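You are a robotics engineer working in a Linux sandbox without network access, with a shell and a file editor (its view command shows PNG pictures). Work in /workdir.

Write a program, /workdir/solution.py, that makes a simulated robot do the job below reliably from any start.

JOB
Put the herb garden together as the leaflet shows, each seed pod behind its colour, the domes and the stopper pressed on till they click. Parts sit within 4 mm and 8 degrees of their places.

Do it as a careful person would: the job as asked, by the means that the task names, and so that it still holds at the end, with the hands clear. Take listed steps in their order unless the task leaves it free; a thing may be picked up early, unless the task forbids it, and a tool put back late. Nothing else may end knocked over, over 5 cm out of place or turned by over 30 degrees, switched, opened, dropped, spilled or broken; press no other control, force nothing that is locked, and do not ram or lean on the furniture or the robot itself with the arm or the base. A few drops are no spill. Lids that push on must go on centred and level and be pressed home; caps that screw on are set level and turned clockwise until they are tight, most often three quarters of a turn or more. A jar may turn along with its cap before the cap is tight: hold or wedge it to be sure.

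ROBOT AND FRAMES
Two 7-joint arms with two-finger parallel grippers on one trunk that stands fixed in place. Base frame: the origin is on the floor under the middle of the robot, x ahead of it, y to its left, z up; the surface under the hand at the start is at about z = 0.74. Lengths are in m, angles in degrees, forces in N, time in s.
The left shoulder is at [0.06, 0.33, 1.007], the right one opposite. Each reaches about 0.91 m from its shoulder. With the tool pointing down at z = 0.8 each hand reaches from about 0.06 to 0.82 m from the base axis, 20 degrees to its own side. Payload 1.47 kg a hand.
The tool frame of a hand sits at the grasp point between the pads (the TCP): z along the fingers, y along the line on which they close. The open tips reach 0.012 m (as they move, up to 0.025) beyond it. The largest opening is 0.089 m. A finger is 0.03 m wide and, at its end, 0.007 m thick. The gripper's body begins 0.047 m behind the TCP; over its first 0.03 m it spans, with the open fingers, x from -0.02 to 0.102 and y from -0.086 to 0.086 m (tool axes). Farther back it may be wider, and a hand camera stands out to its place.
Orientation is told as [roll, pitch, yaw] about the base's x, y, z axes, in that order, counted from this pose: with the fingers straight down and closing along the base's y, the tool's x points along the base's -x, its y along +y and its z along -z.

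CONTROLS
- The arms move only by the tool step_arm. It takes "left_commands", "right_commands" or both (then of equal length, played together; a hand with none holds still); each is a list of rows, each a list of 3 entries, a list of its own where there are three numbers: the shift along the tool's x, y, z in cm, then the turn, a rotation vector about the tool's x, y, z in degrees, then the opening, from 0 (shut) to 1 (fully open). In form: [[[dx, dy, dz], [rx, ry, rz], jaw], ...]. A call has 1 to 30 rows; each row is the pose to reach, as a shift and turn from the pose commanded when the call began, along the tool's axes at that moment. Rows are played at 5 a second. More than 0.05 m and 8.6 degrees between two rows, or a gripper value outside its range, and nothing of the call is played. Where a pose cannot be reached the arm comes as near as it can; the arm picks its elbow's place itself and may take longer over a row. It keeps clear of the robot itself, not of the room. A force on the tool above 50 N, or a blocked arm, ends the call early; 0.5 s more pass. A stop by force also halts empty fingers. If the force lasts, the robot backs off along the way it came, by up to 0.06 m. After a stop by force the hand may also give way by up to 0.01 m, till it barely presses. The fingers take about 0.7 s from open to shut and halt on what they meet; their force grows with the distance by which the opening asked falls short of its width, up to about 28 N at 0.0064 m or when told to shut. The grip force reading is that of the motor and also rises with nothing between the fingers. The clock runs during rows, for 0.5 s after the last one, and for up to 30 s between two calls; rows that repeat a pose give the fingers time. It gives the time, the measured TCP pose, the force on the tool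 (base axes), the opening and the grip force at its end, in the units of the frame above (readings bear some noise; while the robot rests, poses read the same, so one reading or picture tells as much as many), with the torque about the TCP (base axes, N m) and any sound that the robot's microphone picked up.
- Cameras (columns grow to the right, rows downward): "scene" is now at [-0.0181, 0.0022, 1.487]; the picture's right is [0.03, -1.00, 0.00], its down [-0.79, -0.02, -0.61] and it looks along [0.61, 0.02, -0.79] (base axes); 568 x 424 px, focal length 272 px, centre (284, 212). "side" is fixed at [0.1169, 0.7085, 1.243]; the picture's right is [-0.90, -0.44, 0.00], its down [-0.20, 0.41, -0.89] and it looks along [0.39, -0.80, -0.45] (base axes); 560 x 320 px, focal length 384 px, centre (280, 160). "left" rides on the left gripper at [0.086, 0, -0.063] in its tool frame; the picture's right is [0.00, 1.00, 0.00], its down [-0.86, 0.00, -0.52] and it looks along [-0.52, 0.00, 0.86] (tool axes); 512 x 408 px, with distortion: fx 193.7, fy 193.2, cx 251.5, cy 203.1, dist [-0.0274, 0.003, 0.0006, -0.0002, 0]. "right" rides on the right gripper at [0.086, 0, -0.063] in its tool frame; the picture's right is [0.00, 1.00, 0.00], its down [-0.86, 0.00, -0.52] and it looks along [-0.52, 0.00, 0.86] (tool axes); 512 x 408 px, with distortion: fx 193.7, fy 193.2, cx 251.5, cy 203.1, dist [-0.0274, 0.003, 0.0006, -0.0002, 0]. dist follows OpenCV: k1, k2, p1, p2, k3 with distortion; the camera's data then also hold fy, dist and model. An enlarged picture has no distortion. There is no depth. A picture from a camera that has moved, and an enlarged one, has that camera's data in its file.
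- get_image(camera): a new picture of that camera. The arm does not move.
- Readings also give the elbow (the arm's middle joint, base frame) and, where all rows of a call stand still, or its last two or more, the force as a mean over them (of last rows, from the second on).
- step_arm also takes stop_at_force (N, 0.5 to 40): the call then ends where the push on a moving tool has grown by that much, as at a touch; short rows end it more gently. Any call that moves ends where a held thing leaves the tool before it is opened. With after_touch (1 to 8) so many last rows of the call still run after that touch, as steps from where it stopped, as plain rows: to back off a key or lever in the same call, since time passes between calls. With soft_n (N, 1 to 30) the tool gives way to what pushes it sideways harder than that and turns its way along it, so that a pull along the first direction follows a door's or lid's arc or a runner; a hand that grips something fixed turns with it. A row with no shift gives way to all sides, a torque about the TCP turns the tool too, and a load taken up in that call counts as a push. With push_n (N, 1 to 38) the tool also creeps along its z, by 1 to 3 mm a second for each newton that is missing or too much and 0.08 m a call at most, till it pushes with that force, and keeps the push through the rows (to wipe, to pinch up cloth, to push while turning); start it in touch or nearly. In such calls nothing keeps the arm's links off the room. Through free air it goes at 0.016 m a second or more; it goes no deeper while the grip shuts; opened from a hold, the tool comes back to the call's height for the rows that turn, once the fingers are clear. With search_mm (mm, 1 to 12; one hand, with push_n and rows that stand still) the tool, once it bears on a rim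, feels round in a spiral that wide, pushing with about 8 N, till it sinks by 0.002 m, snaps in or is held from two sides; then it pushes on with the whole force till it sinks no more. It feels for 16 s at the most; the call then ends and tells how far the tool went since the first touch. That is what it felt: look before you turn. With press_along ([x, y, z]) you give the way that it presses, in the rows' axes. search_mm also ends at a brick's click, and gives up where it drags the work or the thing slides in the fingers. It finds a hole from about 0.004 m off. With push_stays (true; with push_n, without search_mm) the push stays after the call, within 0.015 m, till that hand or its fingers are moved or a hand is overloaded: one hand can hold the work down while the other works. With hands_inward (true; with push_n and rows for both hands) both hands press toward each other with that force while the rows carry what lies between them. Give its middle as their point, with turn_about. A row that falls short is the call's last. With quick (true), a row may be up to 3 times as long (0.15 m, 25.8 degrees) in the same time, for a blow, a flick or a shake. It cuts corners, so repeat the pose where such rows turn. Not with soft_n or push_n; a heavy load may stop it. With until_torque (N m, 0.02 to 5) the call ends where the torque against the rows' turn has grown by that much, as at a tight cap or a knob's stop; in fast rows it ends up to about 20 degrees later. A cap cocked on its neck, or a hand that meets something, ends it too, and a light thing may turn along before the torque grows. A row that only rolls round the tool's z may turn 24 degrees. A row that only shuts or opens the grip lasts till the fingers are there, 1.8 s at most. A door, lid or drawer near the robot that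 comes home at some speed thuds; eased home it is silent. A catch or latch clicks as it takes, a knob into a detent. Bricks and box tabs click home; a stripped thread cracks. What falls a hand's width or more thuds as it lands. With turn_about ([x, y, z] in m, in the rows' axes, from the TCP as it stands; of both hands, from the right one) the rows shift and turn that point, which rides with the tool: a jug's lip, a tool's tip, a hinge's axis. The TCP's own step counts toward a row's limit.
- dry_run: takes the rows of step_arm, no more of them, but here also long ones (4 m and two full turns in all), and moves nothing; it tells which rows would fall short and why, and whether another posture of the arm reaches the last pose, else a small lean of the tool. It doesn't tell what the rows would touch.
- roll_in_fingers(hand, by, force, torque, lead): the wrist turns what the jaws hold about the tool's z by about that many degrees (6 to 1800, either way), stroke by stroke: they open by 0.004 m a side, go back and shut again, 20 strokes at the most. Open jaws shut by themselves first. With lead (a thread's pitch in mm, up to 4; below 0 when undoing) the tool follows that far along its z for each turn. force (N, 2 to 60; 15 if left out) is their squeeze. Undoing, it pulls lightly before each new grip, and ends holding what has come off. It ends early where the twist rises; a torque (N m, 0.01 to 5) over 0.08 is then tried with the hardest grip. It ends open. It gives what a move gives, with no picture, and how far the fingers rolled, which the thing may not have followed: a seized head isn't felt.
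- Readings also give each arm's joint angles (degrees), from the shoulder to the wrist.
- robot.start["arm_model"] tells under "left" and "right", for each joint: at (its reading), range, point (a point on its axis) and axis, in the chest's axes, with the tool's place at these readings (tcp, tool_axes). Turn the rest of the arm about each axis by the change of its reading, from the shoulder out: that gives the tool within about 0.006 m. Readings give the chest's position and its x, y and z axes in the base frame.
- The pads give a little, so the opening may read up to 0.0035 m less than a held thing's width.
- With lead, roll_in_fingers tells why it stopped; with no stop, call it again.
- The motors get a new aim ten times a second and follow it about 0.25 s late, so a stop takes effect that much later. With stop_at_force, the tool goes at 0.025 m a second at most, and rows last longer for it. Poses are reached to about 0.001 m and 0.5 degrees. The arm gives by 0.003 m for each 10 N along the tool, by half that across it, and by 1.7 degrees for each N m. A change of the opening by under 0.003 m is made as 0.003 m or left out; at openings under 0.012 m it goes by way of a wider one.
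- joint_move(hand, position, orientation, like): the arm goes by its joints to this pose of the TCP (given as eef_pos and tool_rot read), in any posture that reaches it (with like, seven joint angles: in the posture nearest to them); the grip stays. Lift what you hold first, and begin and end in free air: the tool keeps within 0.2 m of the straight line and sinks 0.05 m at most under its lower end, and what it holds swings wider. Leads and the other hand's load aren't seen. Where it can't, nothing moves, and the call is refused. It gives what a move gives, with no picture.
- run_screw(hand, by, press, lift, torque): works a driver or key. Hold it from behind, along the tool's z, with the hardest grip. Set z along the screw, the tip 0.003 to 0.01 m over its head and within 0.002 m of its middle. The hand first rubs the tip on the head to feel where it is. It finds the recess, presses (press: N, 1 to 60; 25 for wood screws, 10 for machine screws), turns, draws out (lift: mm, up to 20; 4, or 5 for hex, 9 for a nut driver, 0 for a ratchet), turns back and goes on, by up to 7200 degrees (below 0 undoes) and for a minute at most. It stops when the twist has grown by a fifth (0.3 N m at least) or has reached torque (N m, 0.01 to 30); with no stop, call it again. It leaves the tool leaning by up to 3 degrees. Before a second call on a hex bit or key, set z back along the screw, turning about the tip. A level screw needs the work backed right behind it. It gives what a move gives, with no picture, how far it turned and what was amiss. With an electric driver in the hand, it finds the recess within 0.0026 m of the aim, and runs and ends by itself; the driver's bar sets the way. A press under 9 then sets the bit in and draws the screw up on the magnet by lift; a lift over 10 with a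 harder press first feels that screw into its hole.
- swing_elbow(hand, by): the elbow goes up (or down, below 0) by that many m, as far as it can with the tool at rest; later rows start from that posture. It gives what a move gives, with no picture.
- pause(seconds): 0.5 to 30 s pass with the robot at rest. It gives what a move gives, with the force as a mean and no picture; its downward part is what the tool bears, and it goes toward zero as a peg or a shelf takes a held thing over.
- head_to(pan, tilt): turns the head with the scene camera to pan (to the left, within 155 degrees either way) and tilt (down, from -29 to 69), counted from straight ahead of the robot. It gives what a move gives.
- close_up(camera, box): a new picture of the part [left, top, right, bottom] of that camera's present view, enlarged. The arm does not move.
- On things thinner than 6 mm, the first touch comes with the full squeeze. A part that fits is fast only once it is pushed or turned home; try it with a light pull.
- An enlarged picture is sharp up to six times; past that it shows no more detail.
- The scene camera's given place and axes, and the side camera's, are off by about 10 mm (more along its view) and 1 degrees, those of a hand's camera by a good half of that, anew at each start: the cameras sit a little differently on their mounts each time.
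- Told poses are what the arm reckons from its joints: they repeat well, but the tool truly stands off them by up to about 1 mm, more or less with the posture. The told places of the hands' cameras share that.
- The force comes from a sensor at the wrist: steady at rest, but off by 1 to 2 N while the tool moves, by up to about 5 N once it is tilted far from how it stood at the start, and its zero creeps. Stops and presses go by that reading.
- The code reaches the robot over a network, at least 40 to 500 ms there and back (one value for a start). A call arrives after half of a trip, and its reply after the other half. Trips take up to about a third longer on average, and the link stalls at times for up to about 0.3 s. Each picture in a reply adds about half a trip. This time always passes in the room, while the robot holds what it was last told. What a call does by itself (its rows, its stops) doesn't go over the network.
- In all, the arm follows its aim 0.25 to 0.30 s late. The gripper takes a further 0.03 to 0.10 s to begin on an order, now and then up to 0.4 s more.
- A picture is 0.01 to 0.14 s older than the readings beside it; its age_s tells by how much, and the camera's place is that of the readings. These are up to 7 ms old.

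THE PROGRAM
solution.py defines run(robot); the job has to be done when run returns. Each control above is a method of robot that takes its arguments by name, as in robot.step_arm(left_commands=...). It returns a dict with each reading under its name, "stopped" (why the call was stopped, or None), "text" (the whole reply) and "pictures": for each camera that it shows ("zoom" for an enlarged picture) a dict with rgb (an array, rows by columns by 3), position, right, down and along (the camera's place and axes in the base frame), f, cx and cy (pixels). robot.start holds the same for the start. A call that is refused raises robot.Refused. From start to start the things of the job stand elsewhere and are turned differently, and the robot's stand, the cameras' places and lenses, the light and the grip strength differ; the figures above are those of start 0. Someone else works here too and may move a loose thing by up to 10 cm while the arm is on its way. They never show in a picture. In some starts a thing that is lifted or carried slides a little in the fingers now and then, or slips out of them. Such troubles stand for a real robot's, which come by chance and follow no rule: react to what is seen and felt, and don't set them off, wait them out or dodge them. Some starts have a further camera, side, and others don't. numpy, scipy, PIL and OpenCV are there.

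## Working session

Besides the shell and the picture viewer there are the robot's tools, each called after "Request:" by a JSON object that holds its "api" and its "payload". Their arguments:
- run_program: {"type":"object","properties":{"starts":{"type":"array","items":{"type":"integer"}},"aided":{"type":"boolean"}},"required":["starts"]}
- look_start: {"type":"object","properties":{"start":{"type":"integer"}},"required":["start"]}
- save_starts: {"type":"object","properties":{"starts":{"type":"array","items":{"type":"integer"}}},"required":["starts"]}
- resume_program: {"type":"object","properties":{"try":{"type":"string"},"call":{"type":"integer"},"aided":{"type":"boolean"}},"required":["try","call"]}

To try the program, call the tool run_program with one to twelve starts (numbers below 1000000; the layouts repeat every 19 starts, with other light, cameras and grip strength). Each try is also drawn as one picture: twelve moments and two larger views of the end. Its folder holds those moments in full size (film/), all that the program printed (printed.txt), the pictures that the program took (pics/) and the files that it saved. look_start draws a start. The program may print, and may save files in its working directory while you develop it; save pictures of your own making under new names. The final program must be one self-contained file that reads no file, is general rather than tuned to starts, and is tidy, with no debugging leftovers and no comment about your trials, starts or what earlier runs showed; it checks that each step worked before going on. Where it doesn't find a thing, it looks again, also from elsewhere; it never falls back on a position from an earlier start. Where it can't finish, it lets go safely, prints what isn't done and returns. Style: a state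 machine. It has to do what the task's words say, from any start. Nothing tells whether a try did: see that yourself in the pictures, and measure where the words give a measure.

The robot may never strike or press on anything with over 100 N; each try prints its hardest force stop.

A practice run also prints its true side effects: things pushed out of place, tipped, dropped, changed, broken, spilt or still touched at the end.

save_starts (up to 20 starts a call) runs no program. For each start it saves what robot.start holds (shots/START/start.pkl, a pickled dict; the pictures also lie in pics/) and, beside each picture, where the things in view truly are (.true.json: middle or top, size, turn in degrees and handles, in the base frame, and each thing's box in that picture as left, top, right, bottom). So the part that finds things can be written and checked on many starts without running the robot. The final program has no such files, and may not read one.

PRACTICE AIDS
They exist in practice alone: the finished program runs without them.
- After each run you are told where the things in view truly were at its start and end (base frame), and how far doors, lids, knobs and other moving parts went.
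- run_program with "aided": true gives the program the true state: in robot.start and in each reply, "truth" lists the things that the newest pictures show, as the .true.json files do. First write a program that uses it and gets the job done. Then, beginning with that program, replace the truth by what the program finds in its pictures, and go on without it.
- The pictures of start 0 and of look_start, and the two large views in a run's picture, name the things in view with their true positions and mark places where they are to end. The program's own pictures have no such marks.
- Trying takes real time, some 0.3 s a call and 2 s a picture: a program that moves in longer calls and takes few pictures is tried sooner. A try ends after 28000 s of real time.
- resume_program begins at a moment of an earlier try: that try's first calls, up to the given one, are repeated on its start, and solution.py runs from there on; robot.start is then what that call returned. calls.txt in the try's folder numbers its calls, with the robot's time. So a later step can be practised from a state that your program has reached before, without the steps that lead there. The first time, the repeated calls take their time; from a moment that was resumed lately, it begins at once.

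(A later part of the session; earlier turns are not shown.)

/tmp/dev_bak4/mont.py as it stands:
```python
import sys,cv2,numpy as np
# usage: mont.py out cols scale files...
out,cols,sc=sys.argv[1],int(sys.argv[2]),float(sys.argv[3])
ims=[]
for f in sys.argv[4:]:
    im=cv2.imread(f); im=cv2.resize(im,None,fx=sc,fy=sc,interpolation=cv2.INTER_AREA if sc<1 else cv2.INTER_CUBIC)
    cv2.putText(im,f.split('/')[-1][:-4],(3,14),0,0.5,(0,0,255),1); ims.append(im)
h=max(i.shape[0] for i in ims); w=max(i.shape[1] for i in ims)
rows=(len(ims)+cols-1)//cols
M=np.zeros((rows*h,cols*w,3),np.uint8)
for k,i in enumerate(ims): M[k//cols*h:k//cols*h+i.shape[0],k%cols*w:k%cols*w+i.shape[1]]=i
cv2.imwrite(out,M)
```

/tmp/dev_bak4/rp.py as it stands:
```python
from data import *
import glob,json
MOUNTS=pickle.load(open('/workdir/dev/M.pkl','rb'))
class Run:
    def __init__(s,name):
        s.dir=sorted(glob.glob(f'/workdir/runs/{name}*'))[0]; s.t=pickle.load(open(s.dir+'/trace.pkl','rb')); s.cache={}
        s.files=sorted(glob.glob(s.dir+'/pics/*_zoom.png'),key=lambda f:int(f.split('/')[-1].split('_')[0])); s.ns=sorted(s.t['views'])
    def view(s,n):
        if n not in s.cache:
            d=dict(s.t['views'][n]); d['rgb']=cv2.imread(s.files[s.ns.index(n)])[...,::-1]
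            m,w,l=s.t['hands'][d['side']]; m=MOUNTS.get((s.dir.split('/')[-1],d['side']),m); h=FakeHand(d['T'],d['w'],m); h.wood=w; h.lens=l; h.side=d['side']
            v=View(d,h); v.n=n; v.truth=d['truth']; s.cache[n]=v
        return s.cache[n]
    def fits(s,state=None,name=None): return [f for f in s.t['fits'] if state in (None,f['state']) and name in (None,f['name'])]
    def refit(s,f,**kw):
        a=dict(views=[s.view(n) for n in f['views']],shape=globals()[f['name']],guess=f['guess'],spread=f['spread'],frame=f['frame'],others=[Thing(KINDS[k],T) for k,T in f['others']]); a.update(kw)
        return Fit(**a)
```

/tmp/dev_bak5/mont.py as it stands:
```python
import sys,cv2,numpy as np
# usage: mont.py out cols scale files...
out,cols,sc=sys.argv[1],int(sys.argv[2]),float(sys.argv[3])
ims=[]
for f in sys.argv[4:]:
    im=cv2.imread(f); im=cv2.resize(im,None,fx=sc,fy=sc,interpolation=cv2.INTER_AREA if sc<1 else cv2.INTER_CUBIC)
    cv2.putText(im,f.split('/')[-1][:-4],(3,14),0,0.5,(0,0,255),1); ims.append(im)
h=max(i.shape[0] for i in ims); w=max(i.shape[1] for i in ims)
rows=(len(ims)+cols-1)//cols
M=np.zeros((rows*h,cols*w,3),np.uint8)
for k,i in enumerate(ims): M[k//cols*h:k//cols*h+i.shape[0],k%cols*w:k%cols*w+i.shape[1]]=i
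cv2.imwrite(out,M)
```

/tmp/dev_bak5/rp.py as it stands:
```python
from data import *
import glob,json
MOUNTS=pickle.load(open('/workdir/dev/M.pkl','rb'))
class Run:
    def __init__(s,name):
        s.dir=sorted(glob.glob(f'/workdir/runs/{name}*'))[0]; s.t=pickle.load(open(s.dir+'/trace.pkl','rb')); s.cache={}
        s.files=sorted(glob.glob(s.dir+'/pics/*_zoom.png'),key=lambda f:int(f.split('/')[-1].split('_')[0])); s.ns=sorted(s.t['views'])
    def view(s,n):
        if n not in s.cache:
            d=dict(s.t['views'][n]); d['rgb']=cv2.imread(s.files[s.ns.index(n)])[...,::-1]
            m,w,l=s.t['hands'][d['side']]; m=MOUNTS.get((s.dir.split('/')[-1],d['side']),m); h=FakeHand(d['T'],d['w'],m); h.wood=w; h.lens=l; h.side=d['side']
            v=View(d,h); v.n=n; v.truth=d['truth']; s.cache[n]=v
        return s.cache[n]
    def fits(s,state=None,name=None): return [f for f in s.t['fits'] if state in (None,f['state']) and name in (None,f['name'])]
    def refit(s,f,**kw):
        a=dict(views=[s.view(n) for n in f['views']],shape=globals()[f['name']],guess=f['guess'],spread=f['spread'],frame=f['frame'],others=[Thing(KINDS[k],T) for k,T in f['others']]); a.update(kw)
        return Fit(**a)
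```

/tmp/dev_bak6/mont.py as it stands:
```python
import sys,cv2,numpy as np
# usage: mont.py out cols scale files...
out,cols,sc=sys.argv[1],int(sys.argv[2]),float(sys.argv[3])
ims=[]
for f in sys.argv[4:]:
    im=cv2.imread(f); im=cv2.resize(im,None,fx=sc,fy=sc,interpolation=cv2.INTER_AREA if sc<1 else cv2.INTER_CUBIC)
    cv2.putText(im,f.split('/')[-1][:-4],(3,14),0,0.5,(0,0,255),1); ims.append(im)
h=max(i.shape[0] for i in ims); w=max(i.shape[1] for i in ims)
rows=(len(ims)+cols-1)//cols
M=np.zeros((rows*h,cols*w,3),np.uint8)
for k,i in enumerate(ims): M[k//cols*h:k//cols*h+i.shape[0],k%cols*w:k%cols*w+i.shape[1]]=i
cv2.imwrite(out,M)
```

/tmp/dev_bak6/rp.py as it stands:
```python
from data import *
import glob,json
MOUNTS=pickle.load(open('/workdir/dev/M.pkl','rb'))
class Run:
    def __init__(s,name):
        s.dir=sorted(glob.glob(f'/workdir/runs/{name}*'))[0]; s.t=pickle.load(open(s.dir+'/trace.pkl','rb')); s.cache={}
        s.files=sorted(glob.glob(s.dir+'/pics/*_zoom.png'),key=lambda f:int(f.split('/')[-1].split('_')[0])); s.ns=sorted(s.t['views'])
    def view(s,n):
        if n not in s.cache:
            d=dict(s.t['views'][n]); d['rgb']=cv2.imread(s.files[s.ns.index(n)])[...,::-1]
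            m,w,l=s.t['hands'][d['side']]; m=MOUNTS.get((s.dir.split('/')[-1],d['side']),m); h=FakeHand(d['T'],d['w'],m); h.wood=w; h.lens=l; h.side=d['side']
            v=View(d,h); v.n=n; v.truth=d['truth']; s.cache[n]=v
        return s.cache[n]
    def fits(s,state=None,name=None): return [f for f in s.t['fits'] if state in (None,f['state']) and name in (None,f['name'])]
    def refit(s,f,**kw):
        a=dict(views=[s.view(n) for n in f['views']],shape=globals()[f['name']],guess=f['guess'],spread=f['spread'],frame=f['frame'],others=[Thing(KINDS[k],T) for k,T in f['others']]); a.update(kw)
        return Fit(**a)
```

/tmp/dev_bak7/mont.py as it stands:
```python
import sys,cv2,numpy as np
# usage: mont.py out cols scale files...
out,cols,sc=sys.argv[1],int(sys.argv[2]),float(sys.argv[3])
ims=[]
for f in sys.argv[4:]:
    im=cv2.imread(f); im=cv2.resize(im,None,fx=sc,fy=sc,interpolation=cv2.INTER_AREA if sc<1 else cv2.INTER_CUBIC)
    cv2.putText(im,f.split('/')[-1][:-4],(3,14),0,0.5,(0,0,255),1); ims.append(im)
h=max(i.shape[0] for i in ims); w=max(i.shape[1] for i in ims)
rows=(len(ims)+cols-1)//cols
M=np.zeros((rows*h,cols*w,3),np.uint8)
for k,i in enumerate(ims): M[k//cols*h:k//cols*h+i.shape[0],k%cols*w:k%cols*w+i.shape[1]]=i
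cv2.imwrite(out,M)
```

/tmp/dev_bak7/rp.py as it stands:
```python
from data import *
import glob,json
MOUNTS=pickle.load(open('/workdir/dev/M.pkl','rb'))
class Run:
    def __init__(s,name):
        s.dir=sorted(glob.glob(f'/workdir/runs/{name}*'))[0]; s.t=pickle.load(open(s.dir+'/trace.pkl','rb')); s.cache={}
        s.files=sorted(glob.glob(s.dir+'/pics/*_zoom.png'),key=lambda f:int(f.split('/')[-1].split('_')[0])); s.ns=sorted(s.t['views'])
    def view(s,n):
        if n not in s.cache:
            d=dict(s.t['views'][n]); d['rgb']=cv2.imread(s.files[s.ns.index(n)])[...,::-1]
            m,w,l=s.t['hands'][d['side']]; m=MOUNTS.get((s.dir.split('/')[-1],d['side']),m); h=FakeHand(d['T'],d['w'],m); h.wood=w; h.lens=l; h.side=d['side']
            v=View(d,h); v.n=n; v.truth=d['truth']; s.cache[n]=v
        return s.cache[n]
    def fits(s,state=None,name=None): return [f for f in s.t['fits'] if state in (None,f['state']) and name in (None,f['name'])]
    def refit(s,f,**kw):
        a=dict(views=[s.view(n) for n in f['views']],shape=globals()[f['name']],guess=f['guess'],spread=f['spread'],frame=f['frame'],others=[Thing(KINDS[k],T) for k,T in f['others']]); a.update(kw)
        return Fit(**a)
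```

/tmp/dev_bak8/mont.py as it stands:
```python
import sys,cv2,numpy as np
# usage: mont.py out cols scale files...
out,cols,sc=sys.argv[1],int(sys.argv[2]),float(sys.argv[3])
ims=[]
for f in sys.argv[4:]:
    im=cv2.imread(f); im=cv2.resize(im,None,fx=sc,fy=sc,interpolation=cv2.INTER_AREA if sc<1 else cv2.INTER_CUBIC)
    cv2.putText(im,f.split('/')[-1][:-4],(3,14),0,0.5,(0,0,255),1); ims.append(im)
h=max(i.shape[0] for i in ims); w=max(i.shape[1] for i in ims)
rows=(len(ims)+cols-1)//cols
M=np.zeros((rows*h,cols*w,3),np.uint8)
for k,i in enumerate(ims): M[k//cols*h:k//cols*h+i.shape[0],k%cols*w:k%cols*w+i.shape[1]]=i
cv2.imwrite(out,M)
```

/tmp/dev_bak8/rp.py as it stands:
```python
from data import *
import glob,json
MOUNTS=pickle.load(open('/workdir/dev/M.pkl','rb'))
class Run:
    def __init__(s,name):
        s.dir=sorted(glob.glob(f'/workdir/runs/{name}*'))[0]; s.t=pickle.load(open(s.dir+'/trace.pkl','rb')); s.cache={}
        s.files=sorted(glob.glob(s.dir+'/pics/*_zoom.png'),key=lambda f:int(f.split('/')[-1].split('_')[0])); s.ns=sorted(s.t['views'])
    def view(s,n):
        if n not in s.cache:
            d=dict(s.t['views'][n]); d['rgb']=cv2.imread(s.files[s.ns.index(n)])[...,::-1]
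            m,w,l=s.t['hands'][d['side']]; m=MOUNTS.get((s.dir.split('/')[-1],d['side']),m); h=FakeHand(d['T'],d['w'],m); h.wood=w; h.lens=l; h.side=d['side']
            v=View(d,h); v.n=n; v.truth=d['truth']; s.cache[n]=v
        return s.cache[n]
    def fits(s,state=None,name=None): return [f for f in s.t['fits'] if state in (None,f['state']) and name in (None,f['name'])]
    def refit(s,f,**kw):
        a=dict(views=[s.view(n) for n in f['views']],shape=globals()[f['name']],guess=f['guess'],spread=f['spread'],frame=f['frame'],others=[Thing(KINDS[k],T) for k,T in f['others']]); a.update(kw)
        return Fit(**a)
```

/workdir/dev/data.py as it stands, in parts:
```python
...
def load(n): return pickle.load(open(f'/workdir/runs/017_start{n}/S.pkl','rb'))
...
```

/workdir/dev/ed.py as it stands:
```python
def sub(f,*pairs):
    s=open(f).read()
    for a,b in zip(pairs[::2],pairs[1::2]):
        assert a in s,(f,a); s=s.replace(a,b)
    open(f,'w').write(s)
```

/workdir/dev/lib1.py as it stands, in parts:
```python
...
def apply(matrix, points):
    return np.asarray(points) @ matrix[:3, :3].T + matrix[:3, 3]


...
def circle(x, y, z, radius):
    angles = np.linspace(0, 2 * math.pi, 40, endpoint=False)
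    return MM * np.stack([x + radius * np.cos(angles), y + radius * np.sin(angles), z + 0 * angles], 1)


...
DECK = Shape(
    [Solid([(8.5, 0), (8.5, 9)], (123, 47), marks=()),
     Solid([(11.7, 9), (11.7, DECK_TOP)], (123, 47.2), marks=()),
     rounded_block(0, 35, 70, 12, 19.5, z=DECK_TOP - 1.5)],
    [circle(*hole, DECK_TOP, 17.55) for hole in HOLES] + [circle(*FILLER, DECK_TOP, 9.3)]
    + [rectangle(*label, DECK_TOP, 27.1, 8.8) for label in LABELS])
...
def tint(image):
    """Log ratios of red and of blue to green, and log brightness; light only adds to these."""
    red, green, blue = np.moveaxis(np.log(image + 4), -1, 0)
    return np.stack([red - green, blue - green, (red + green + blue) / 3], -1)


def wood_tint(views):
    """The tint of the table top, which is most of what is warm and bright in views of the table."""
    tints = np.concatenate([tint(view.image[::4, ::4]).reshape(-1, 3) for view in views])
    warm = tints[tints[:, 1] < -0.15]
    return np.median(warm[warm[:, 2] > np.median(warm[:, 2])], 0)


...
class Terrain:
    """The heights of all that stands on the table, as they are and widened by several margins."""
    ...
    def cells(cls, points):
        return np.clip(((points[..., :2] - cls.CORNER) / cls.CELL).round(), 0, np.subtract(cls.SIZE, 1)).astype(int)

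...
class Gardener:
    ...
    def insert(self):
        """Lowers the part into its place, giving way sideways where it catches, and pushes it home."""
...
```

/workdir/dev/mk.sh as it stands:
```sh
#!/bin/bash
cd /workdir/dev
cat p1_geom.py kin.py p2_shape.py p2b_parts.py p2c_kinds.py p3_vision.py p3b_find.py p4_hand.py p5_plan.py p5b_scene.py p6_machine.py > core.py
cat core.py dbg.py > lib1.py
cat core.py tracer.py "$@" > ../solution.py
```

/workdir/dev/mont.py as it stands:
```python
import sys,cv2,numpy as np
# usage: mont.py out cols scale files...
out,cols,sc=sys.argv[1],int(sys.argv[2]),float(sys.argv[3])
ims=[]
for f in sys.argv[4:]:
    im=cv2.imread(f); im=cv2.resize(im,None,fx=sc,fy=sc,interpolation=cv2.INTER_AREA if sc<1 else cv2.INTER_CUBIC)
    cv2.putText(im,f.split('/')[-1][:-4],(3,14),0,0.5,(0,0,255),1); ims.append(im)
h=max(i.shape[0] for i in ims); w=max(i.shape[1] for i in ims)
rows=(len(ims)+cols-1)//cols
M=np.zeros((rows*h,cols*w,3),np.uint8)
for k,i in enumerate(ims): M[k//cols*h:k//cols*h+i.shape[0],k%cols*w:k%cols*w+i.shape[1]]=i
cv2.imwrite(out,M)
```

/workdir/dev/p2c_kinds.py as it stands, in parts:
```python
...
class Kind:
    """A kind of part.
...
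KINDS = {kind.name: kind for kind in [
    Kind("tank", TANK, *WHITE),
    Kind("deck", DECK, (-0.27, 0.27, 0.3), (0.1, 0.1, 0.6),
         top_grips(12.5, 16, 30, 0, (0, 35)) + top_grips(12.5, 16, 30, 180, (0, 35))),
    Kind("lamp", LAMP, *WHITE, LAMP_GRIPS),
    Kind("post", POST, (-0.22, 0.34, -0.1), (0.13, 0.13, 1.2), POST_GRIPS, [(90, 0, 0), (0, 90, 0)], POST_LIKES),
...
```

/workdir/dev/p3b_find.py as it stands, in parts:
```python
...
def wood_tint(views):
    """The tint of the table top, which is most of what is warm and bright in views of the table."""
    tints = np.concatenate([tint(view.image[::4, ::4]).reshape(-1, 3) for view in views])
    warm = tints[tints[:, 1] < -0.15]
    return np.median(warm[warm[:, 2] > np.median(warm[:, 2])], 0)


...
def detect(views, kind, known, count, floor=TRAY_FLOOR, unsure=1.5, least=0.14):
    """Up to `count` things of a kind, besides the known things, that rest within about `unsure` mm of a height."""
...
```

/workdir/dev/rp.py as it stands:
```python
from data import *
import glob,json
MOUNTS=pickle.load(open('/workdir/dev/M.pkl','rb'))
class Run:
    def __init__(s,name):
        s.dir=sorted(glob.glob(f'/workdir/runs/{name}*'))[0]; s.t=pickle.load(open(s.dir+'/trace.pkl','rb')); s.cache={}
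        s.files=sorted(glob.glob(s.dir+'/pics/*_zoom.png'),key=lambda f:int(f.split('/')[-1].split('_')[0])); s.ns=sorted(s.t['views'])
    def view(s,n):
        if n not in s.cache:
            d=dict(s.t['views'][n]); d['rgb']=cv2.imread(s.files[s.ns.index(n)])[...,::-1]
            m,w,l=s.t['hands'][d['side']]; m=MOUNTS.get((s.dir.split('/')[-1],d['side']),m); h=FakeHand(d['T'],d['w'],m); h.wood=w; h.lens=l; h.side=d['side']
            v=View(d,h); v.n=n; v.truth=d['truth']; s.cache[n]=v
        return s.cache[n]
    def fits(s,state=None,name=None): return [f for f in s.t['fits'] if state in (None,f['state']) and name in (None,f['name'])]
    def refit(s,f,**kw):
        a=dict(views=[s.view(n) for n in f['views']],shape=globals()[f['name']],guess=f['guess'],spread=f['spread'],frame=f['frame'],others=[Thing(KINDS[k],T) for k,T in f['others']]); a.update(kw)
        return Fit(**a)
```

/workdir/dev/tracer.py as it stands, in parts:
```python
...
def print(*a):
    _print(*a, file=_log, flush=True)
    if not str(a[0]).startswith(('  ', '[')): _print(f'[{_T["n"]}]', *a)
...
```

```bash
cd /workdir/dev; ls ../runs/038_start82 ../runs/038_start82/pics | head -60; cat ../runs/038_start82/log.txt | head -40; python - <<'E'
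import pickle,numpy as np
np.set_printoptions(precision=2,suppress=True,linewidth=220)
o=pickle.load(open('/tmp/tints.pkl','rb'))
g=lambda r,k: np.mean(r[k],0) if k in r else np.full(3,np.nan)
L=[r for r in o]
for r in sorted(L,key=lambda r:r['white'][1]-r['white'][0])[:8]+sorted(L,key=lambda r:r['white'][1]-r['white'][0])[-5:]:
    print(r['name'],r['side'],'wood',r['wood'],'white',r['white'],*[k+str(g(r,k)) for k in ('tank','deck','lamp','post') if k in r])
print(len(o))
E
```

```text
../runs/038_start82:
calls.txt
film
film.png
log.txt
pics
printed.txt
solution.py
trace.pkl

../runs/038_start82/pics:
000_left.json
000_left.png
000_right.json
000_right.png
000_scene.json
000_scene.png
000_side.json
000_side.png
006_zoom.json
006_zoom.png
010_zoom.json
010_zoom.png
014_zoom.json
014_zoom.png
017_zoom.json
017_zoom.png
021_zoom.json
021_zoom.png
025_zoom.json
025_zoom.png
029_zoom.json
029_zoom.png
032_zoom.json
032_zoom.png
036_zoom.json
036_zoom.png
040_zoom.json
040_zoom.png
043_zoom.json
043_zoom.png
047_zoom.json
047_zoom.png
051_zoom.json
051_zoom.png
054_zoom.json
054_zoom.png
058_zoom.json
058_zoom.png
062_zoom.json
062_zoom.png
066_zoom.json
066_zoom.png
071_zoom.json
071_zoom.png
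075_zoom.json
075_zoom.png
079_zoom.json
079_zoom.png
082_zoom.json
plan {'deck': [0.505303425142871], 'stopper': [0.7531285215050049]}
start: the left camera shows neither the deck nor the lamp
[8 14s cpu3] recover
start: the left camera shows neither the deck nor the lamp
[14 24s cpu4] recover
start: the left camera shows neither the deck nor the lamp
[26 44s cpu5] recover
start: the left camera shows neither the deck nor the lamp
[38 60s cpu6] recover
start: the left camera shows neither the deck nor the lamp
[57 94s cpu13] recover
start: the left camera shows neither the deck nor the lamp
[75 129s cpu21] recover
start: the left camera shows neither the deck nor the lamp
[93 162s cpu29] recover
start: the left camera shows neither the deck nor the lamp
[111 199s cpu37] recover
start: the left camera shows neither the deck nor the lamp
[129 233s cpu44] recover
start: the left camera shows neither the deck nor the lamp
[147 267s cpu53] recover
start: the left camera shows neither the deck nor the lamp
[165 302s cpu62] recover
start: the left camera shows neither the deck nor the lamp
[183 340s cpu71] recover
start: the left camera shows neither the deck nor the lamp
[201 374s cpu80] recover
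start: the left camera shows neither the deck nor the lamp
[219 410s cpu88] recover
start: the left camera shows neither the deck nor the lamp
[237 446s cpu97] recover
start: the left camera shows neither the deck nor the lamp
[255 482s cpu106] finish
Not done: filter, deck, basil basket, chive basket, thyme basket, basil pod, chive pod, thyme pod, basil dome, chive dome, thyme dome, stopper, post, lamp
038_start82 left wood [ 0.22 -0.4   4.89] white [-0.16  0.23  0.28] tank[-0.15  0.26  0.27] deck[-0.2   0.16  0.17]
036_start53 left wood [ 0.21 -0.41  4.93] white [-0.17  0.3   0.31] tank[-0.18  0.33  0.3 ] deck[-0.21  0.26  0.24]
036_start39 right wood [ 0.23 -0.41  4.99] white [-0.17  0.31  0.39] tank[-0.17  0.31  0.39] lamp[-0.17  0.31  0.41] post[-0.16  0.31  0.2 ]
038_start78 left wood [ 0.27 -0.4   4.92] white [-0.19  0.29  0.36] tank[-0.2   0.29  0.36] deck[-0.24  0.19  0.14] lamp[-0.2   0.32  0.45]
021_start6 left wood [ 0.28 -0.4   4.94] white [-0.19  0.3   0.34] tank[-0.19  0.32  0.3 ] deck[-0.24  0.24  0.24]
037_start63 left wood [ 0.2 -0.4  5. ] white [-0.19  0.31  0.33] tank[-0.2   0.33  0.31] deck[-0.24  0.25  0.25]
026_start20 right wood [ 0.24 -0.37  5.01] white [-0.18  0.31  0.38] tank[-0.19  0.32  0.41] lamp[-0.18  0.32  0.39] post[-0.18  0.32  0.15]
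026_start20 left wood [ 0.27 -0.4   5.09] white [-0.18  0.32  0.34] tank[-0.2   0.33  0.35] deck[-0.22  0.24  0.19] lamp[-0.17  0.32  0.3 ]
026_start30 left wood [ 0.25 -0.38  4.81] white [-0.23  0.35  0.39] tank[-0.23  0.36  0.41] deck[-0.27  0.27  0.28]
036_start49 right wood [ 0.25 -0.38  4.91] white [-0.22  0.35  0.41] tank[-0.22  0.35  0.42] lamp[-0.23  0.36  0.45] post[-0.19  0.35  0.13]
023_start18 right wood [ 0.26 -0.42  4.82] white [-0.22  0.36  0.4 ] tank[-0.23  0.36  0.43] lamp[-0.22  0.36  0.48] post[-0.21  0.36  0.26]
021_start4 left wood [ 0.28 -0.39  5.03] white [-0.24  0.35  0.46] tank[-0.23  0.35  0.44] deck[-0.28  0.25  0.29] lamp[-0.24  0.35  0.48]
026_start25 right wood [ 0.26 -0.39  4.88] white [-0.23  0.36  0.43] tank[-0.23  0.36  0.44] deck[-0.27  0.26  0.36] lamp[-0.24  0.36  0.5 ] post[-0.21  0.36  0.13]
101
```

```bash
cd /workdir/dev; R=../runs; python mont.py /tmp/m.png 3 0.5 $R/038_start82/pics/006_zoom.png $R/038_start82/pics/010_zoom.png $R/038_start82/pics/000_left.png $R/036_start53/pics/006_zoom.png $R/038_start82/pics/000_scene.png $R/038_start82/pics/000_right.png; python -c "
import cv2;print(cv2.imread('/tmp/m.png').shape)"
```

```text
(424, 852, 3)
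```

View /tmp/m.png

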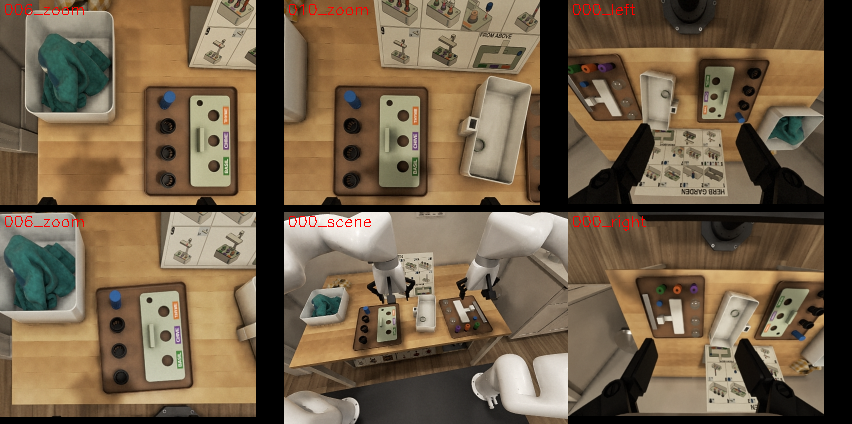

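```bash
cd /workdir/dev; cat > e28.py <<'E'
from rp import *
np.set_printoptions(precision=2,suppress=True,linewidth=220)
o=pickle.load(open('/tmp/tints.pkl','rb'))
def mode_tint(views):
    tints = np.concatenate([tint(view.image[::4, ::4]).reshape(-1, 3) for view in views])
    return tints
import matplotlib
E
python - <<'E'
import sys; sys.path.insert(0,'/workdir/dev')
from rp import *
np.set_printoptions(precision=2,suppress=True,linewidth=220)
ims=[]
for name in ('038_start82','038_start78','036_start53','026_start30'):
    R=Run(name); ns=[n for n in R.ns if R.t['views'][n]['side']=='left'][:2]
    V=[R.view(n) for n in ns]
    t=np.concatenate([tint(v.image[::2,::2]).reshape(-1,3) for v in V]); w=wood_tint(V)
    row=[]
    for a,b,ra,rb in ((0,1,(-0.3,0.7),(-0.9,0.3)),(2,1,(3,6),(-0.9,0.3))):
        H=np.histogram2d(t[:,a],t[:,b],150,(ra,rb))[0].T
        im=cv2.applyColorMap(np.uint8(255*np.log1p(H)/np.log1p(H.max())),cv2.COLORMAP_JET); im=cv2.resize(im,(360,360),interpolation=cv2.INTER_NEAREST)
        cv2.circle(im,(int((w[a]-ra[0])/(ra[1]-ra[0])*360),int((w[b]-rb[0])/(rb[1]-rb[0])*360)),4,(255,255,255),1); row.append(im)
    ims.append(np.vstack(row)); print(name,w)
cv2.imwrite('/tmp/m.png',np.hstack(ims))
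E
```

```text
038_start82 [ 0.22 -0.4   4.89]
038_start78 [ 0.27 -0.4   4.92]
036_start53 [ 0.21 -0.41  4.93]
026_start30 [ 0.25 -0.38  4.81]
```

View /tmp/m.png

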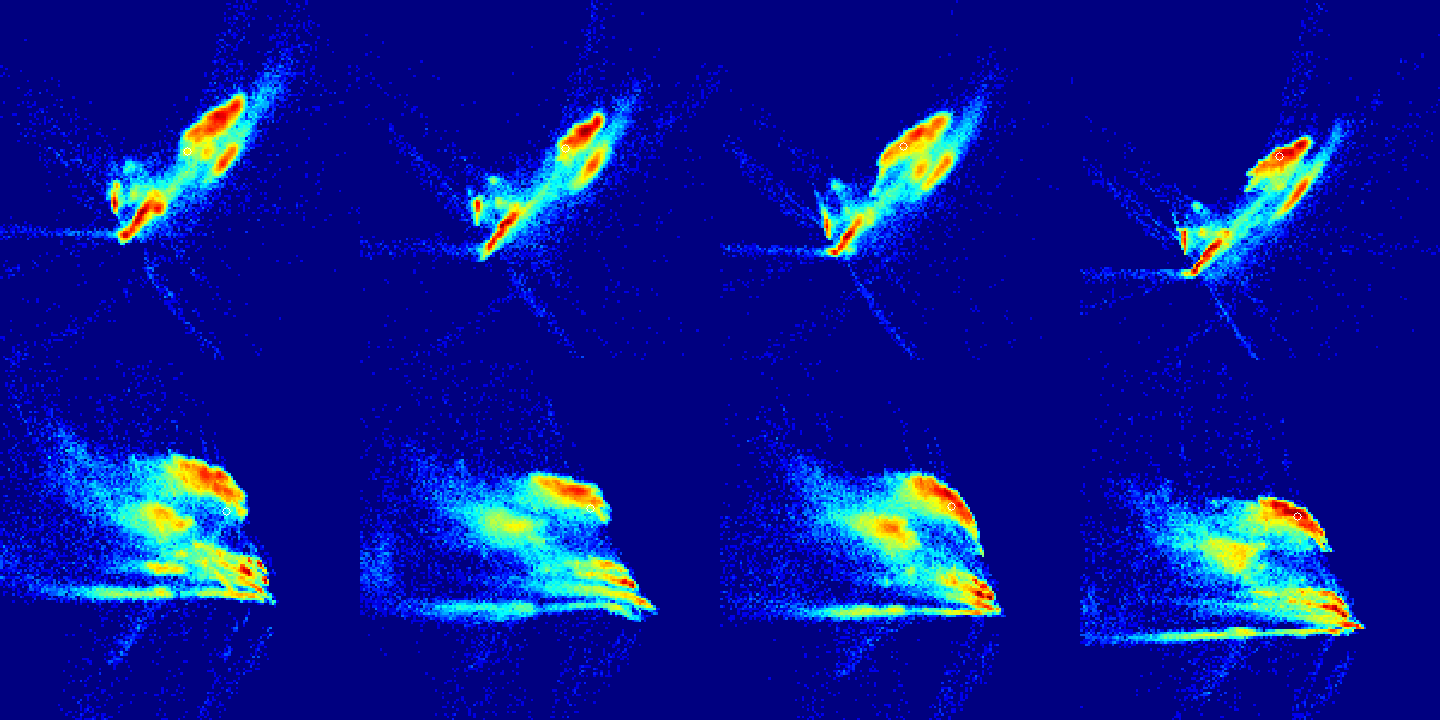

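```bash
cd /workdir/dev; cat > e28.py <<'E'
from rp import *
np.set_printoptions(precision=3,suppress=True,linewidth=220)
o=pickle.load(open('/tmp/tints.pkl','rb'))
if not os.path.exists('/tmp/tints2.pkl'):
    for r in o:
        R=Run(r['name']); R.dir='/workdir/runs/'+r['name']; R.t=pickle.load(open(R.dir+'/trace.pkl','rb')); R.files=sorted(glob.glob(R.dir+'/pics/*_zoom.png'),key=lambda f:int(f.split('/')[-1].split('_')[0])); R.ns=sorted(R.t['views'])
        r['t']=np.concatenate([tint(R.view(n).image[::4,::4]).reshape(-1,3) for n in r['ns']])
    pickle.dump(o,open('/tmp/tints2.pkl','wb'))
o=pickle.load(open('/tmp/tints2.pkl','rb'))
def old(t):
    warm=t[t[:,1]<-0.15]; return np.median(warm[warm[:,2]>np.median(warm[:,2])],0)
def mid(q,lo=5,hi=98):
    def f(t):
        b=t[t[:,2]>np.percentile(t[:,2],q)]; th=np.percentile(b[:,1],(lo,hi)).mean(); return np.median(b[b[:,1]<th],0)
    return f
def rel(d,q=50):
    def f(t):
        b=t[t[:,2]>np.percentile(t[:,2],60)]; th=np.percentile(b[:,1],97)-d; warm=t[t[:,1]<th]; return np.median(warm[warm[:,2]>np.percentile(warm[:,2],q)],0)
    return f
for nm,f in [('old',old),('mid50',mid(50)),('mid60',mid(60)),('mid70',mid(70)),('rel.18',rel(.18)),('rel.22',rel(.22)),('rel.26',rel(.26)),('rel.22/60',rel(.22,60))]:
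    W=np.array([f(r['t']) for r in o]); print(nm,'shift',(W-[r['wood'] for r in o]).mean(0))
    for k in ('tank','deck','lamp','filter','basil','thyme','basket'):
        D=np.array([np.mean(r[k],0)+r['wood']-w for r,w in zip(o,W) if k in r]); m=np.median(D,0)
        if k in ('tank','deck','lamp'): print('   ',k,len(D),'med',m,'sd',D.std(0),'min',(D-m).min(0),'max',(D-m).max(0))
E
sed -i '1a import os' e28.py; python e28.py
```

```text
old shift [0. 0. 0.]
    tank 101 med [-0.208  0.344  0.383] sd [0.013 0.015 0.047] min [-0.025 -0.085 -0.137] max [0.055 0.022 0.125]
    deck 62 med [-0.251  0.261  0.284] sd [0.017 0.019 0.039] min [-0.039 -0.098 -0.14 ] max [0.049 0.024 0.075]
    lamp 78 med [-0.21   0.35   0.451] sd [0.014 0.014 0.045] min [-0.045 -0.036 -0.148] max [0.036 0.039 0.118]
mid50 shift [-0.001 -0.     0.019]
    tank 101 med [-0.206  0.343  0.369] sd [0.012 0.011 0.046] min [-0.029 -0.024 -0.141] max [0.036 0.032 0.137]
    deck 62 med [-0.25   0.259  0.254] sd [0.017 0.013 0.036] min [-0.034 -0.028 -0.095] max [0.044 0.024 0.085]
    lamp 78 med [-0.208  0.348  0.432] sd [0.015 0.015 0.044] min [-0.046 -0.031 -0.156] max [0.039 0.042 0.098]
mid60 shift [-0.014  0.014  0.059]
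    tank 101 med [-0.193  0.326  0.327] sd [0.013 0.012 0.047] min [-0.029 -0.022 -0.144] max [0.04  0.036 0.144]
    deck 62 med [-0.236  0.243  0.209] sd [0.018 0.012 0.038] min [-0.037 -0.028 -0.093] max [0.047 0.027 0.095]
    lamp 78 med [-0.195  0.334  0.397] sd [0.016 0.015 0.041] min [-0.042 -0.027 -0.16 ] max [0.042 0.04  0.073]
mid70 shift [-0.033  0.031  0.109]
    tank 101 med [-0.174  0.31   0.274] sd [0.016 0.013 0.05 ] min [-0.038 -0.03  -0.147] max [0.042 0.038 0.151]
    deck 62 med [-0.213  0.224  0.157] sd [0.021 0.01  0.039] min [-0.044 -0.024 -0.098] max [0.045 0.022 0.088]
    lamp 78 med [-0.175  0.318  0.354] sd [0.018 0.016 0.042] min [-0.038 -0.032 -0.17 ] max [0.044 0.043 0.063]
rel.18 shift [ 0.004 -0.006 -0.003]
    tank 101 med [-0.211  0.349  0.385] sd [0.011 0.011 0.044] min [-0.032 -0.028 -0.126] max [0.029 0.028 0.12 ]
    deck 62 med [-0.257  0.267  0.287] sd [0.015 0.012 0.031] min [-0.034 -0.028 -0.08 ] max [0.033 0.021 0.07 ]
    lamp 78 med [-0.212  0.354  0.449] sd [0.015 0.016 0.047] min [-0.053 -0.035 -0.132] max [0.032 0.046 0.12 ]
rel.22 shift [ 0.003 -0.005  0.003]
    tank 101 med [-0.21   0.347  0.381] sd [0.012 0.011 0.043] min [-0.032 -0.026 -0.127] max [0.029 0.029 0.114]
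    deck 62 med [-0.257  0.267  0.28 ] sd [0.015 0.012 0.03 ] min [-0.034 -0.027 -0.077] max [0.033 0.02  0.073]
    lamp 78 med [-0.211  0.354  0.439] sd [0.016 0.016 0.047] min [-0.054 -0.034 -0.126] max [0.032 0.048 0.126]
rel.26 shift [ 0.    -0.002  0.016]
    tank 101 med [-0.208  0.345  0.37 ] sd [0.012 0.012 0.044] min [-0.034 -0.028 -0.131] max [0.031 0.031 0.108]
    deck 62 med [-0.254  0.264  0.27 ] sd [0.015 0.012 0.029] min [-0.036 -0.025 -0.071] max [0.031 0.021 0.075]
    lamp 78 med [-0.207  0.351  0.425] sd [0.016 0.017 0.047] min [-0.056 -0.036 -0.115] max [0.033 0.049 0.133]
rel.22/60 shift [-0.004  0.003  0.029]
    tank 101 med [-0.204  0.339  0.357] sd [0.012 0.012 0.043] min [-0.034 -0.027 -0.136] max [0.031 0.031 0.112]
    deck 62 med [-0.249  0.259  0.253] sd [0.016 0.012 0.03 ] min [-0.037 -0.023 -0.08 ] max [0.036 0.022 0.075]
    lamp 78 med [-0.205  0.345  0.417] sd [0.016 0.017 0.046] min [-0.052 -0.034 -0.129] max [0.034 0.048 0.123]
```

```bash
cd /workdir/dev; cp -r /workdir/dev /tmp/dev_bak9; cat ed.py; python - <<'E'
from ed import sub
sub('p3b_find.py','''    """The tint of the table top, which is most of what is warm and bright in views of the table."""
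    tints = np.concatenate([tint(view.image[::4, ::4]).reshape(-1, 3) for view in views])
    warm = tints[tints[:, 1] < -0.15]
''','''    """The tint of the table top, which is most of what is bright and warmer than white in views of the table."""
    tints = np.concatenate([tint(view.image[::4, ::4]).reshape(-1, 3) for view in views])
    white = np.percentile(tints[tints[:, 2] > np.percentile(tints[:, 2], 60), 1], 97)
    warm = tints[tints[:, 1] < white - 0.22]
''')
sub('p2c_kinds.py','Kind("deck", DECK, (-0.27, 0.27, 0.3)','Kind("deck", DECK, (-0.26, 0.27, 0.3)')
E
./mk.sh
python - <<'E'
import sys; sys.path.insert(0,'/workdir/dev')
from rp import *
for name in ('038_start82','038_start78'):
    R=Run(name); ns=[n for n in R.ns if R.t['views'][n]['side']=='left'][:2]
    V=[R.view(n) for n in ns]; w=wood_tint(V)
    for v in V: v.hand.wood=w; v.hand.mount=np.eye(4)
    print(w,[t.middle for t in detect(V,KINDS['deck'],[],1,least=0.4)])
E
grep -v '^    [0-9]' ../runs/038_start61/log.txt | cut -c1-260 | head -60
```

```text
def sub(f,*pairs):
    s=open(f).read()
    for a,b in zip(pairs[::2],pairs[1::2]):
        assert a in s,(f,a); s=s.replace(a,b)
    open(f,'w').write(s)
[ 0.29 -0.49  4.8 ] [array([0.52, 0.14, 0.76])]
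[ 0.31 -0.45  4.82] [array([0.52, 0.32, 0.76])]
plan {'deck': [0.6790522596156012], 'filter': [0.36902001424496716]}
    mount [ 3.31 -3.08 -5.81] [-0.29 -0.16  0.06] gap 0.32
    mount [ 3.32 -3.05 -5.81] [-0.28 -0.16  0.07] gap 0.32
    mount [ 3.32 -3.05 -5.82] [-0.28 -0.16  0.07] gap 0.33
    mount [5.93 0.88 1.31] [ 0.03  0.17 -0.  ] gap 0.53
    mount [5.95 0.92 1.3 ] [ 0.04  0.17 -0.02] gap 0.50
    mount [5.94 0.91 1.3 ] [ 0.03  0.17 -0.01] gap 0.50
[47 70s cpu10] survey
    stock tank[550  79 775]t0 deck[558 308 759]t0 lamp[ 586 -283  761]t0 post[ 556 -374  752]t90 filter[668 444 770]t0 basket[593 442 765]t0 basket[517 441 765]t0 basket[440 439 766]t0 basil[ 433 -293  772]t0 chive[ 433 -168  773]t0 thyme[ 433 -230  773]t0 sto
[61 90s cpu45] choose
  == filter left at [668.08 443.58 769.76] heading 0 lean 0
    call 70 width 31.9
call 73 step_arm heard thud stopped None
DROPPED filter at [0.63 0.27 0.92]
filter: the part slipped out of the fingers
[74 141s cpu46] recover
[76 144s cpu46] survey
    stock tank[550  79 775]t0 deck[558 308 759]t0 lamp[ 586 -283  761]t0 post[ 556 -374  752]t90 basket[593 442 765]t0 basket[517 441 765]t0 basket[440 439 766]t0 basil[ 433 -293  772]t0 chive[ 433 -168  773]t0 thyme[ 433 -230  773]t0 stopper[ 504 -321  755]t0
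    stray filter 5 [(array([647., 313., 783.]), 180)] truth [('filter cartridge', array([646., 313., 782.]), 0)]
[107 192s cpu67] choose
  == filter left at [646.7  313.18 782.79] heading 82 lean 60
    call 116 width 31.9
[116 221s cpu69] put_aside
[122 232s cpu69] survey
    stock tank[550  79 775]t0 deck[558 308 759]t0 lamp[ 586 -283  761]t0 post[ 556 -374  752]t90 basket[593 442 765]t0 basket[517 441 765]t0 basket[440 439 766]t0 basil[ 433 -293  772]t0 chive[ 433 -168  773]t0 thyme[ 433 -230  773]t0 stopper[ 504 -321  755]t0
[148 266s cpu83] choose
filter: no hand can take the part to its place
[148 266s cpu83] recover
[148 266s cpu83] survey
    stock tank[550  79 775]t0 deck[558 308 759]t0 lamp[ 586 -283  761]t0 post[ 556 -374  752]t90 basket[593 442 765]t0 basket[517 441 765]t0 basket[440 439 766]t0 basil[ 433 -293  772]t0 chive[ 433 -168  773]t0 thyme[ 433 -230  773]t0 stopper[ 504 -321  755]t0
[174 310s cpu102] choose
filter: no hand can take the part to its place
[174 310s cpu102] recover
[174 310s cpu102] survey
    stock tank[550  79 775]t0 deck[558 308 759]t0 lamp[ 586 -283  761]t0 post[ 556 -374  752]t90 basket[593 442 765]t0 basket[517 441 765]t0 basket[440 439 766]t0 basil[ 433 -293  772]t0 chive[ 433 -168  773]t0 thyme[ 433 -230  773]t0 stopper[ 504 -321  755]t0
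[212 375s cpu130] choose
filter: no hand can take the part to its place
[212 375s cpu130] recover
[212 375s cpu130] survey
    stock tank[550  79 775]t0 deck[558 308 759]t0 lamp[ 586 -283  761]t0 post[ 556 -374  752]t90 basket[593 442 765]t0 basket[517 441 765]t0 basket[440 439 766]t0 basil[ 433 -293  772]t0 chive[ 433 -168  773]t0 thyme[ 433 -230  773]t0 stopper[ 504 -321  755]t0
[250 451s cpu157] choose
filter: no hand can take the part to its place
[250 451s cpu157] recover
[250 451s cpu157] survey
    stock tank[550  79 775]t0 deck[558 308 759]t0 lamp[ 586 -283  761]t0 post[ 556 -374  752]t90 basket[593 442 765]t0 basket[517 441 765]t0 basket[440 439 766]t0 basil[ 433 -293  772]t0 chive[ 433 -168  773]t0 thyme[ 433 -230  773]t0 stopper[ 504 -321  755]t0
[288 526s cpu183] choose
filter: no hand can take the part to its place
[288 526s cpu184] recover
[288 526s cpu184] survey
    stock tank[550  79 775]t0 deck[558 308 759]t0 lamp[ 586 -283  761]t0 post[ 556 -374  752]t90 basket[593 442 765]t0 basket[517 441 765]t0 basket[440 439 766]t0 basil[ 433 -293  772]t0 chive[ 433 -168  773]t0 thyme[ 433 -230  773]t0 stopper[ 504 -321  755]t0
[326 602s cpu209] choose
filter: no hand can take the part to its place
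[326 602s cpu209] recover
[326 602s cpu209] survey
    stock tank[550  79 775]t0 deck[558 308 759]t0 lamp[ 586 -283  761]t0 post[ 556 -374  752]t90 basket[593 442 765]t0 basket[517 441 765]t0 basket[440 439 766]t0 basil[ 433 -293  772]t0 chive[ 433 -168  773]t0 thyme[ 433 -230  773]t0 stopper[ 504 -321  755]t0
[364 677s cpu236] choose
filter: no hand can take the part to its place
[364 677s cpu237] recover
[364 677s cpu237] survey
    stock tank[550  79 775]t0 deck[558 308 759]t0 lamp[ 586 -283  761]t0 post[ 556 -374  752]t90 basket[593 442 765]t0 basket[517 441 765]t0 basket[440 439 766]t0 basil[ 433 -293  772]t0 chive[ 433 -168  773]t0 thyme[ 433 -230  773]t0 stopper[ 504 -321  755]t0
```

```bash
cd /workdir/dev; cat t_route.py | head -30; python - <<'E'
import sys; sys.path.insert(0,'/workdir/dev')
from rp import *
R=Run('038_start61'); print(sorted(R.t['scenes']))
for n in (107,148,212):
    S=R.t['scenes'][n]; print(n,[(k,T[:3,3].round(3),T[:3,2].round(2)) for k,T in S['loose'] if k=='filter'])
S=R.t['scenes'][148]
h=S['fixtures']; im=cv2.applyColorMap(np.uint8(np.clip((h-0.74)/0.3,0,1)*255),cv2.COLORMAP_JET)[::-1,::-1]
im=cv2.resize(im,None,fx=4,fy=4,interpolation=cv2.INTER_NEAREST)
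for k,T in S['loose']+list(S['built'].values()):
    for p in apply(T,KINDS[k].shape.corners):
        c=Terrain.cells(p); cv2.circle(im,(int(899-c[1]),int(559-c[0])),1,(255,255,255),-1)
ns=[n for n in R.ns if 122<n<148]
v=np.clip(R.view([n for n in ns if R.t['views'][n]['side']=='left'][1]).image,0,255).astype('u1')[...,::-1]
out=np.zeros((560,900+v.shape[1],3),'u1'); out[:,:900]=im; out[:v.shape[0],900:]=v
cv2.imwrite('/tmp/m.png',out)
E
```

```text
from rp import *
class Rb: start=pickle.load(open('/workdir/shots/0/start.pkl','rb'))
def scene(R,n):
    s=R.t['scenes'][max(k for k in R.t['scenes'] if k<=n)]; g=Gardener(Rb); sc=g.scene
    sc.built={k:Thing(KINDS[a],T) for k,(a,T) in s['built'].items()}; sc.loose=[Thing(KINDS[a],T) for a,T in s['loose']]
    sc.fixtures=np.kron(s['fixtures'],np.ones((4,4),np.float32)); sc.floors=s['floors']; sc.extent=s['extent']; return g
def check(g,start,stops,thing):
    h=g.hand; ter=g.scene.terrain(thing); S=thing.shape
    dense=apply(g.held,lattice(S.corners.min(0),S.corners.max(0),0.008)); js=[h.arm.inverse([start],h.joints)[0][0]]+[j for _,j in stops]
    print('start z %.3f'%start[2,3],[ (p[:3,3].round(3),j.round()) for p,j in stops])
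    for a,b in zip(js,js[1:]):
        T=h.arm.forward(np.linspace(a,b,100))[0]
        print(' load',(ter.headroom(spread_out(dense,T),4)[::5]*1000).round(),'\n hand',(ter.headroom(spread_out(hand_points(h.opening),T),4)[::5]*1000).round())
if __name__=='__main__':
    R=Run('026_start32'); g=scene(R,443); h=g.hand=g.hands[1]; f=[f for f in R.t['fits'] if f['n']==443][0]; T=R.t['views'][443]['T']
    g.thing=[t for t in g.scene.loose if t.kind.name=='post'][0]; g.held=inverse(T)@f['pose']; g.seat=g.scene.seats[-2]; g.grip=POST_GRIPS[0]
    h.pose=raised(T,0.005); h.joints=h.arm.inverse([h.pose],np.array([67,36,-4,84,-53,99,-52.]))[0][0]; h.opening=0.024
    pl=g.thing.origin@g.thing.kind.likes; g.take_aim(pl); print(g.aim.round(2))
    check(g,*route(h,raised(g.aim,0.025),g.scene.terrain(g.thing),apply(g.held,KINDS["post"].box)),g.thing)
    R=Run('026_start27'); g=scene(R,512); h=g.hand=g.hands[1]; f=[f for f in R.t['fits'] if f['n']==512][0]; T=R.t['views'][512]['T']
    g.thing=g.scene.loose[0]; g.held=inverse(T)@f['pose']; g.seat=g.scene.seats[-1]; g.grip=KINDS['lamp'].grips[0]
    h.pose=raised(T,0.03); h.joints=h.arm.inverse([h.pose])[0][0]; h.opening=0.027; g.take_aim(g.scene.seat_places(g.seat))
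    check(g,*route(h,raised(g.aim,0.062),g.scene.terrain(g.thing),apply(g.held,KINDS["lamp"].box)),g.thing)
[61, 107, 148, 174, 212, 250, 288, 326, 364, 402, 440, 478, 516, 554, 592, 630]
107 [('filter', array([0.65, 0.31, 0.81]), array([ 0.01,  0.  , -1.  ]))]
148 [('filter', array([0.65, 0.2 , 0.76]), array([ 0.64, -0.77,  0.  ]))]
212 [('filter', array([0.65, 0.19, 0.76]), array([ 0.62, -0.78,  0.  ]))]
```

View /tmp/m.png

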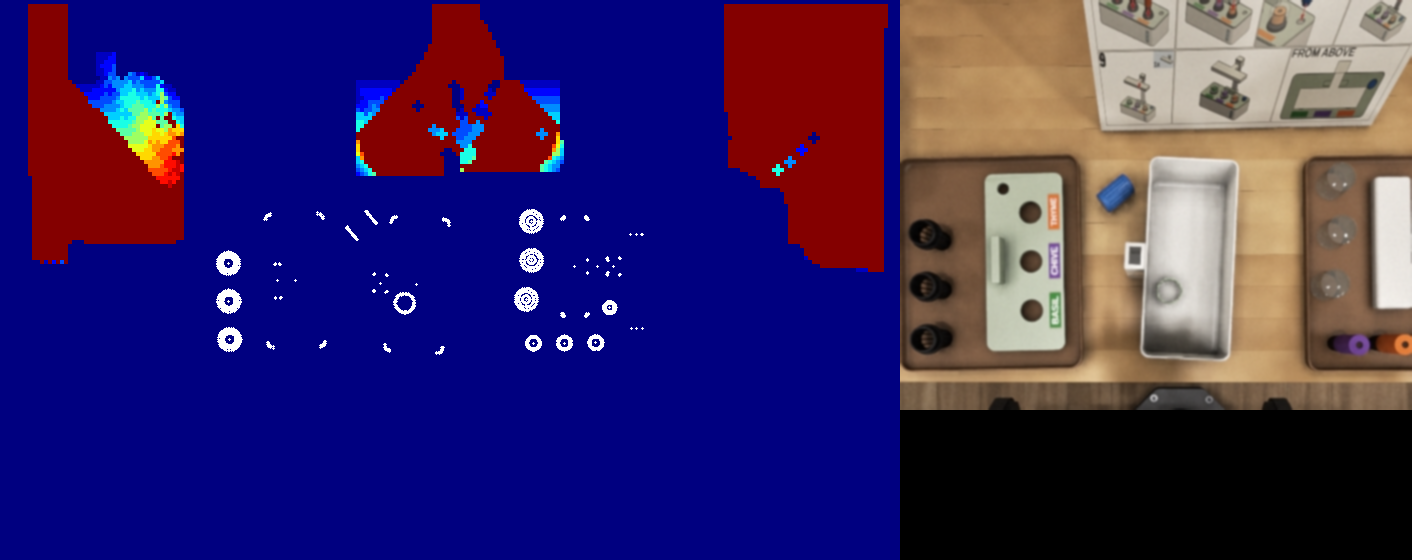

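```bash
cd /workdir/dev; grep -v '^    [0-9]' ../runs/038_start79/log.txt | grep -v 'stock\|mount' | cut -c1-260 | head -30; python - <<'E'
import sys; sys.path.insert(0,'/workdir/dev')
from t_route import *
R=Run('038_start79'); print(sorted(R.t['scenes']))
for n in sorted(R.t['scenes'])[:6]:
    S=R.t['scenes'][n]; print(n,[(k,T[:3,3].round(3),T[2,:3].round(2)) for k,T in S['loose'] if k=='deck'])
ns=[n for n in R.ns if R.t['views'][n]['state']=='search'][:4]
ims=[cv2.resize(np.clip(R.view(n).image,0,255).astype('u1')[...,::-1],(370,295)) for n in ns]
cv2.imwrite('/tmp/m.png',np.hstack(ims))
E
```

```text
plan {'deck': [0.7758089495187614], 'chive dome': [0.8397433152156749]}
[46 70s cpu9] survey
[60 89s cpu46] choose
  == filter left at [652.32 458.36 770.66] heading 90 lean 0
    call 69 width 32.1
    call 72 place heading 88 lean 0 [ 26.  22.   0. 108.  -0.  50. 114.]
[83 152s cpu49] press
[91 163s cpu49] choose
  == deck left at [534.51 330.55 760.4 ] heading -2 lean -10
    call 100 width 12.9
DROPPED deck at [0.5  0.15 0.9 ]
deck: the part slipped out of the fingers
[104 185s cpu51] recover
[106 188s cpu51] survey
    stray deck 5 [(array([472., 244., 777.]), 147)] truth [('grow deck', array([473., 253., 793.]), 32)]
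[137 236s cpu100] choose
deck: no hand can take the part to its place
[137 236s cpu100] recover
[139 269s cpu100] survey
[165 303s cpu120] choose
deck: no hand can take the part to its place
[165 303s cpu120] recover
[165 303s cpu120] survey
[191 350s cpu138] choose
deck: no hand can take the part to its place
[191 350s cpu138] recover
[191 350s cpu138] survey
    stray deck 5 [(array([472., 252., 793.]), 33)] truth [('grow deck', array([473., 253., 793.]), 32)]
[250 473s cpu205] choose
deck: no hand can take the part to its place
[60, 91, 137, 165, 191, 250, 311, 372, 433, 494, 555, 615, 675, 736, 797, 857, 917]
60 [('deck', array([0.54, 0.33, 0.74]), array([0., 0., 1.]))]
91 [('deck', array([0.54, 0.33, 0.74]), array([0., 0., 1.]))]
137 [('deck', array([0.47, 0.25, 0.79]), array([ 0.04, -0.54, -0.84]))]
165 [('deck', array([0.48, 0.24, 0.74]), array([0., 0., 1.]))]
191 [('deck', array([0.47, 0.24, 0.74]), array([0., 0., 1.]))]
250 [('deck', array([0.47, 0.24, 0.78]), array([0.05, 0.54, 0.84]))]
```

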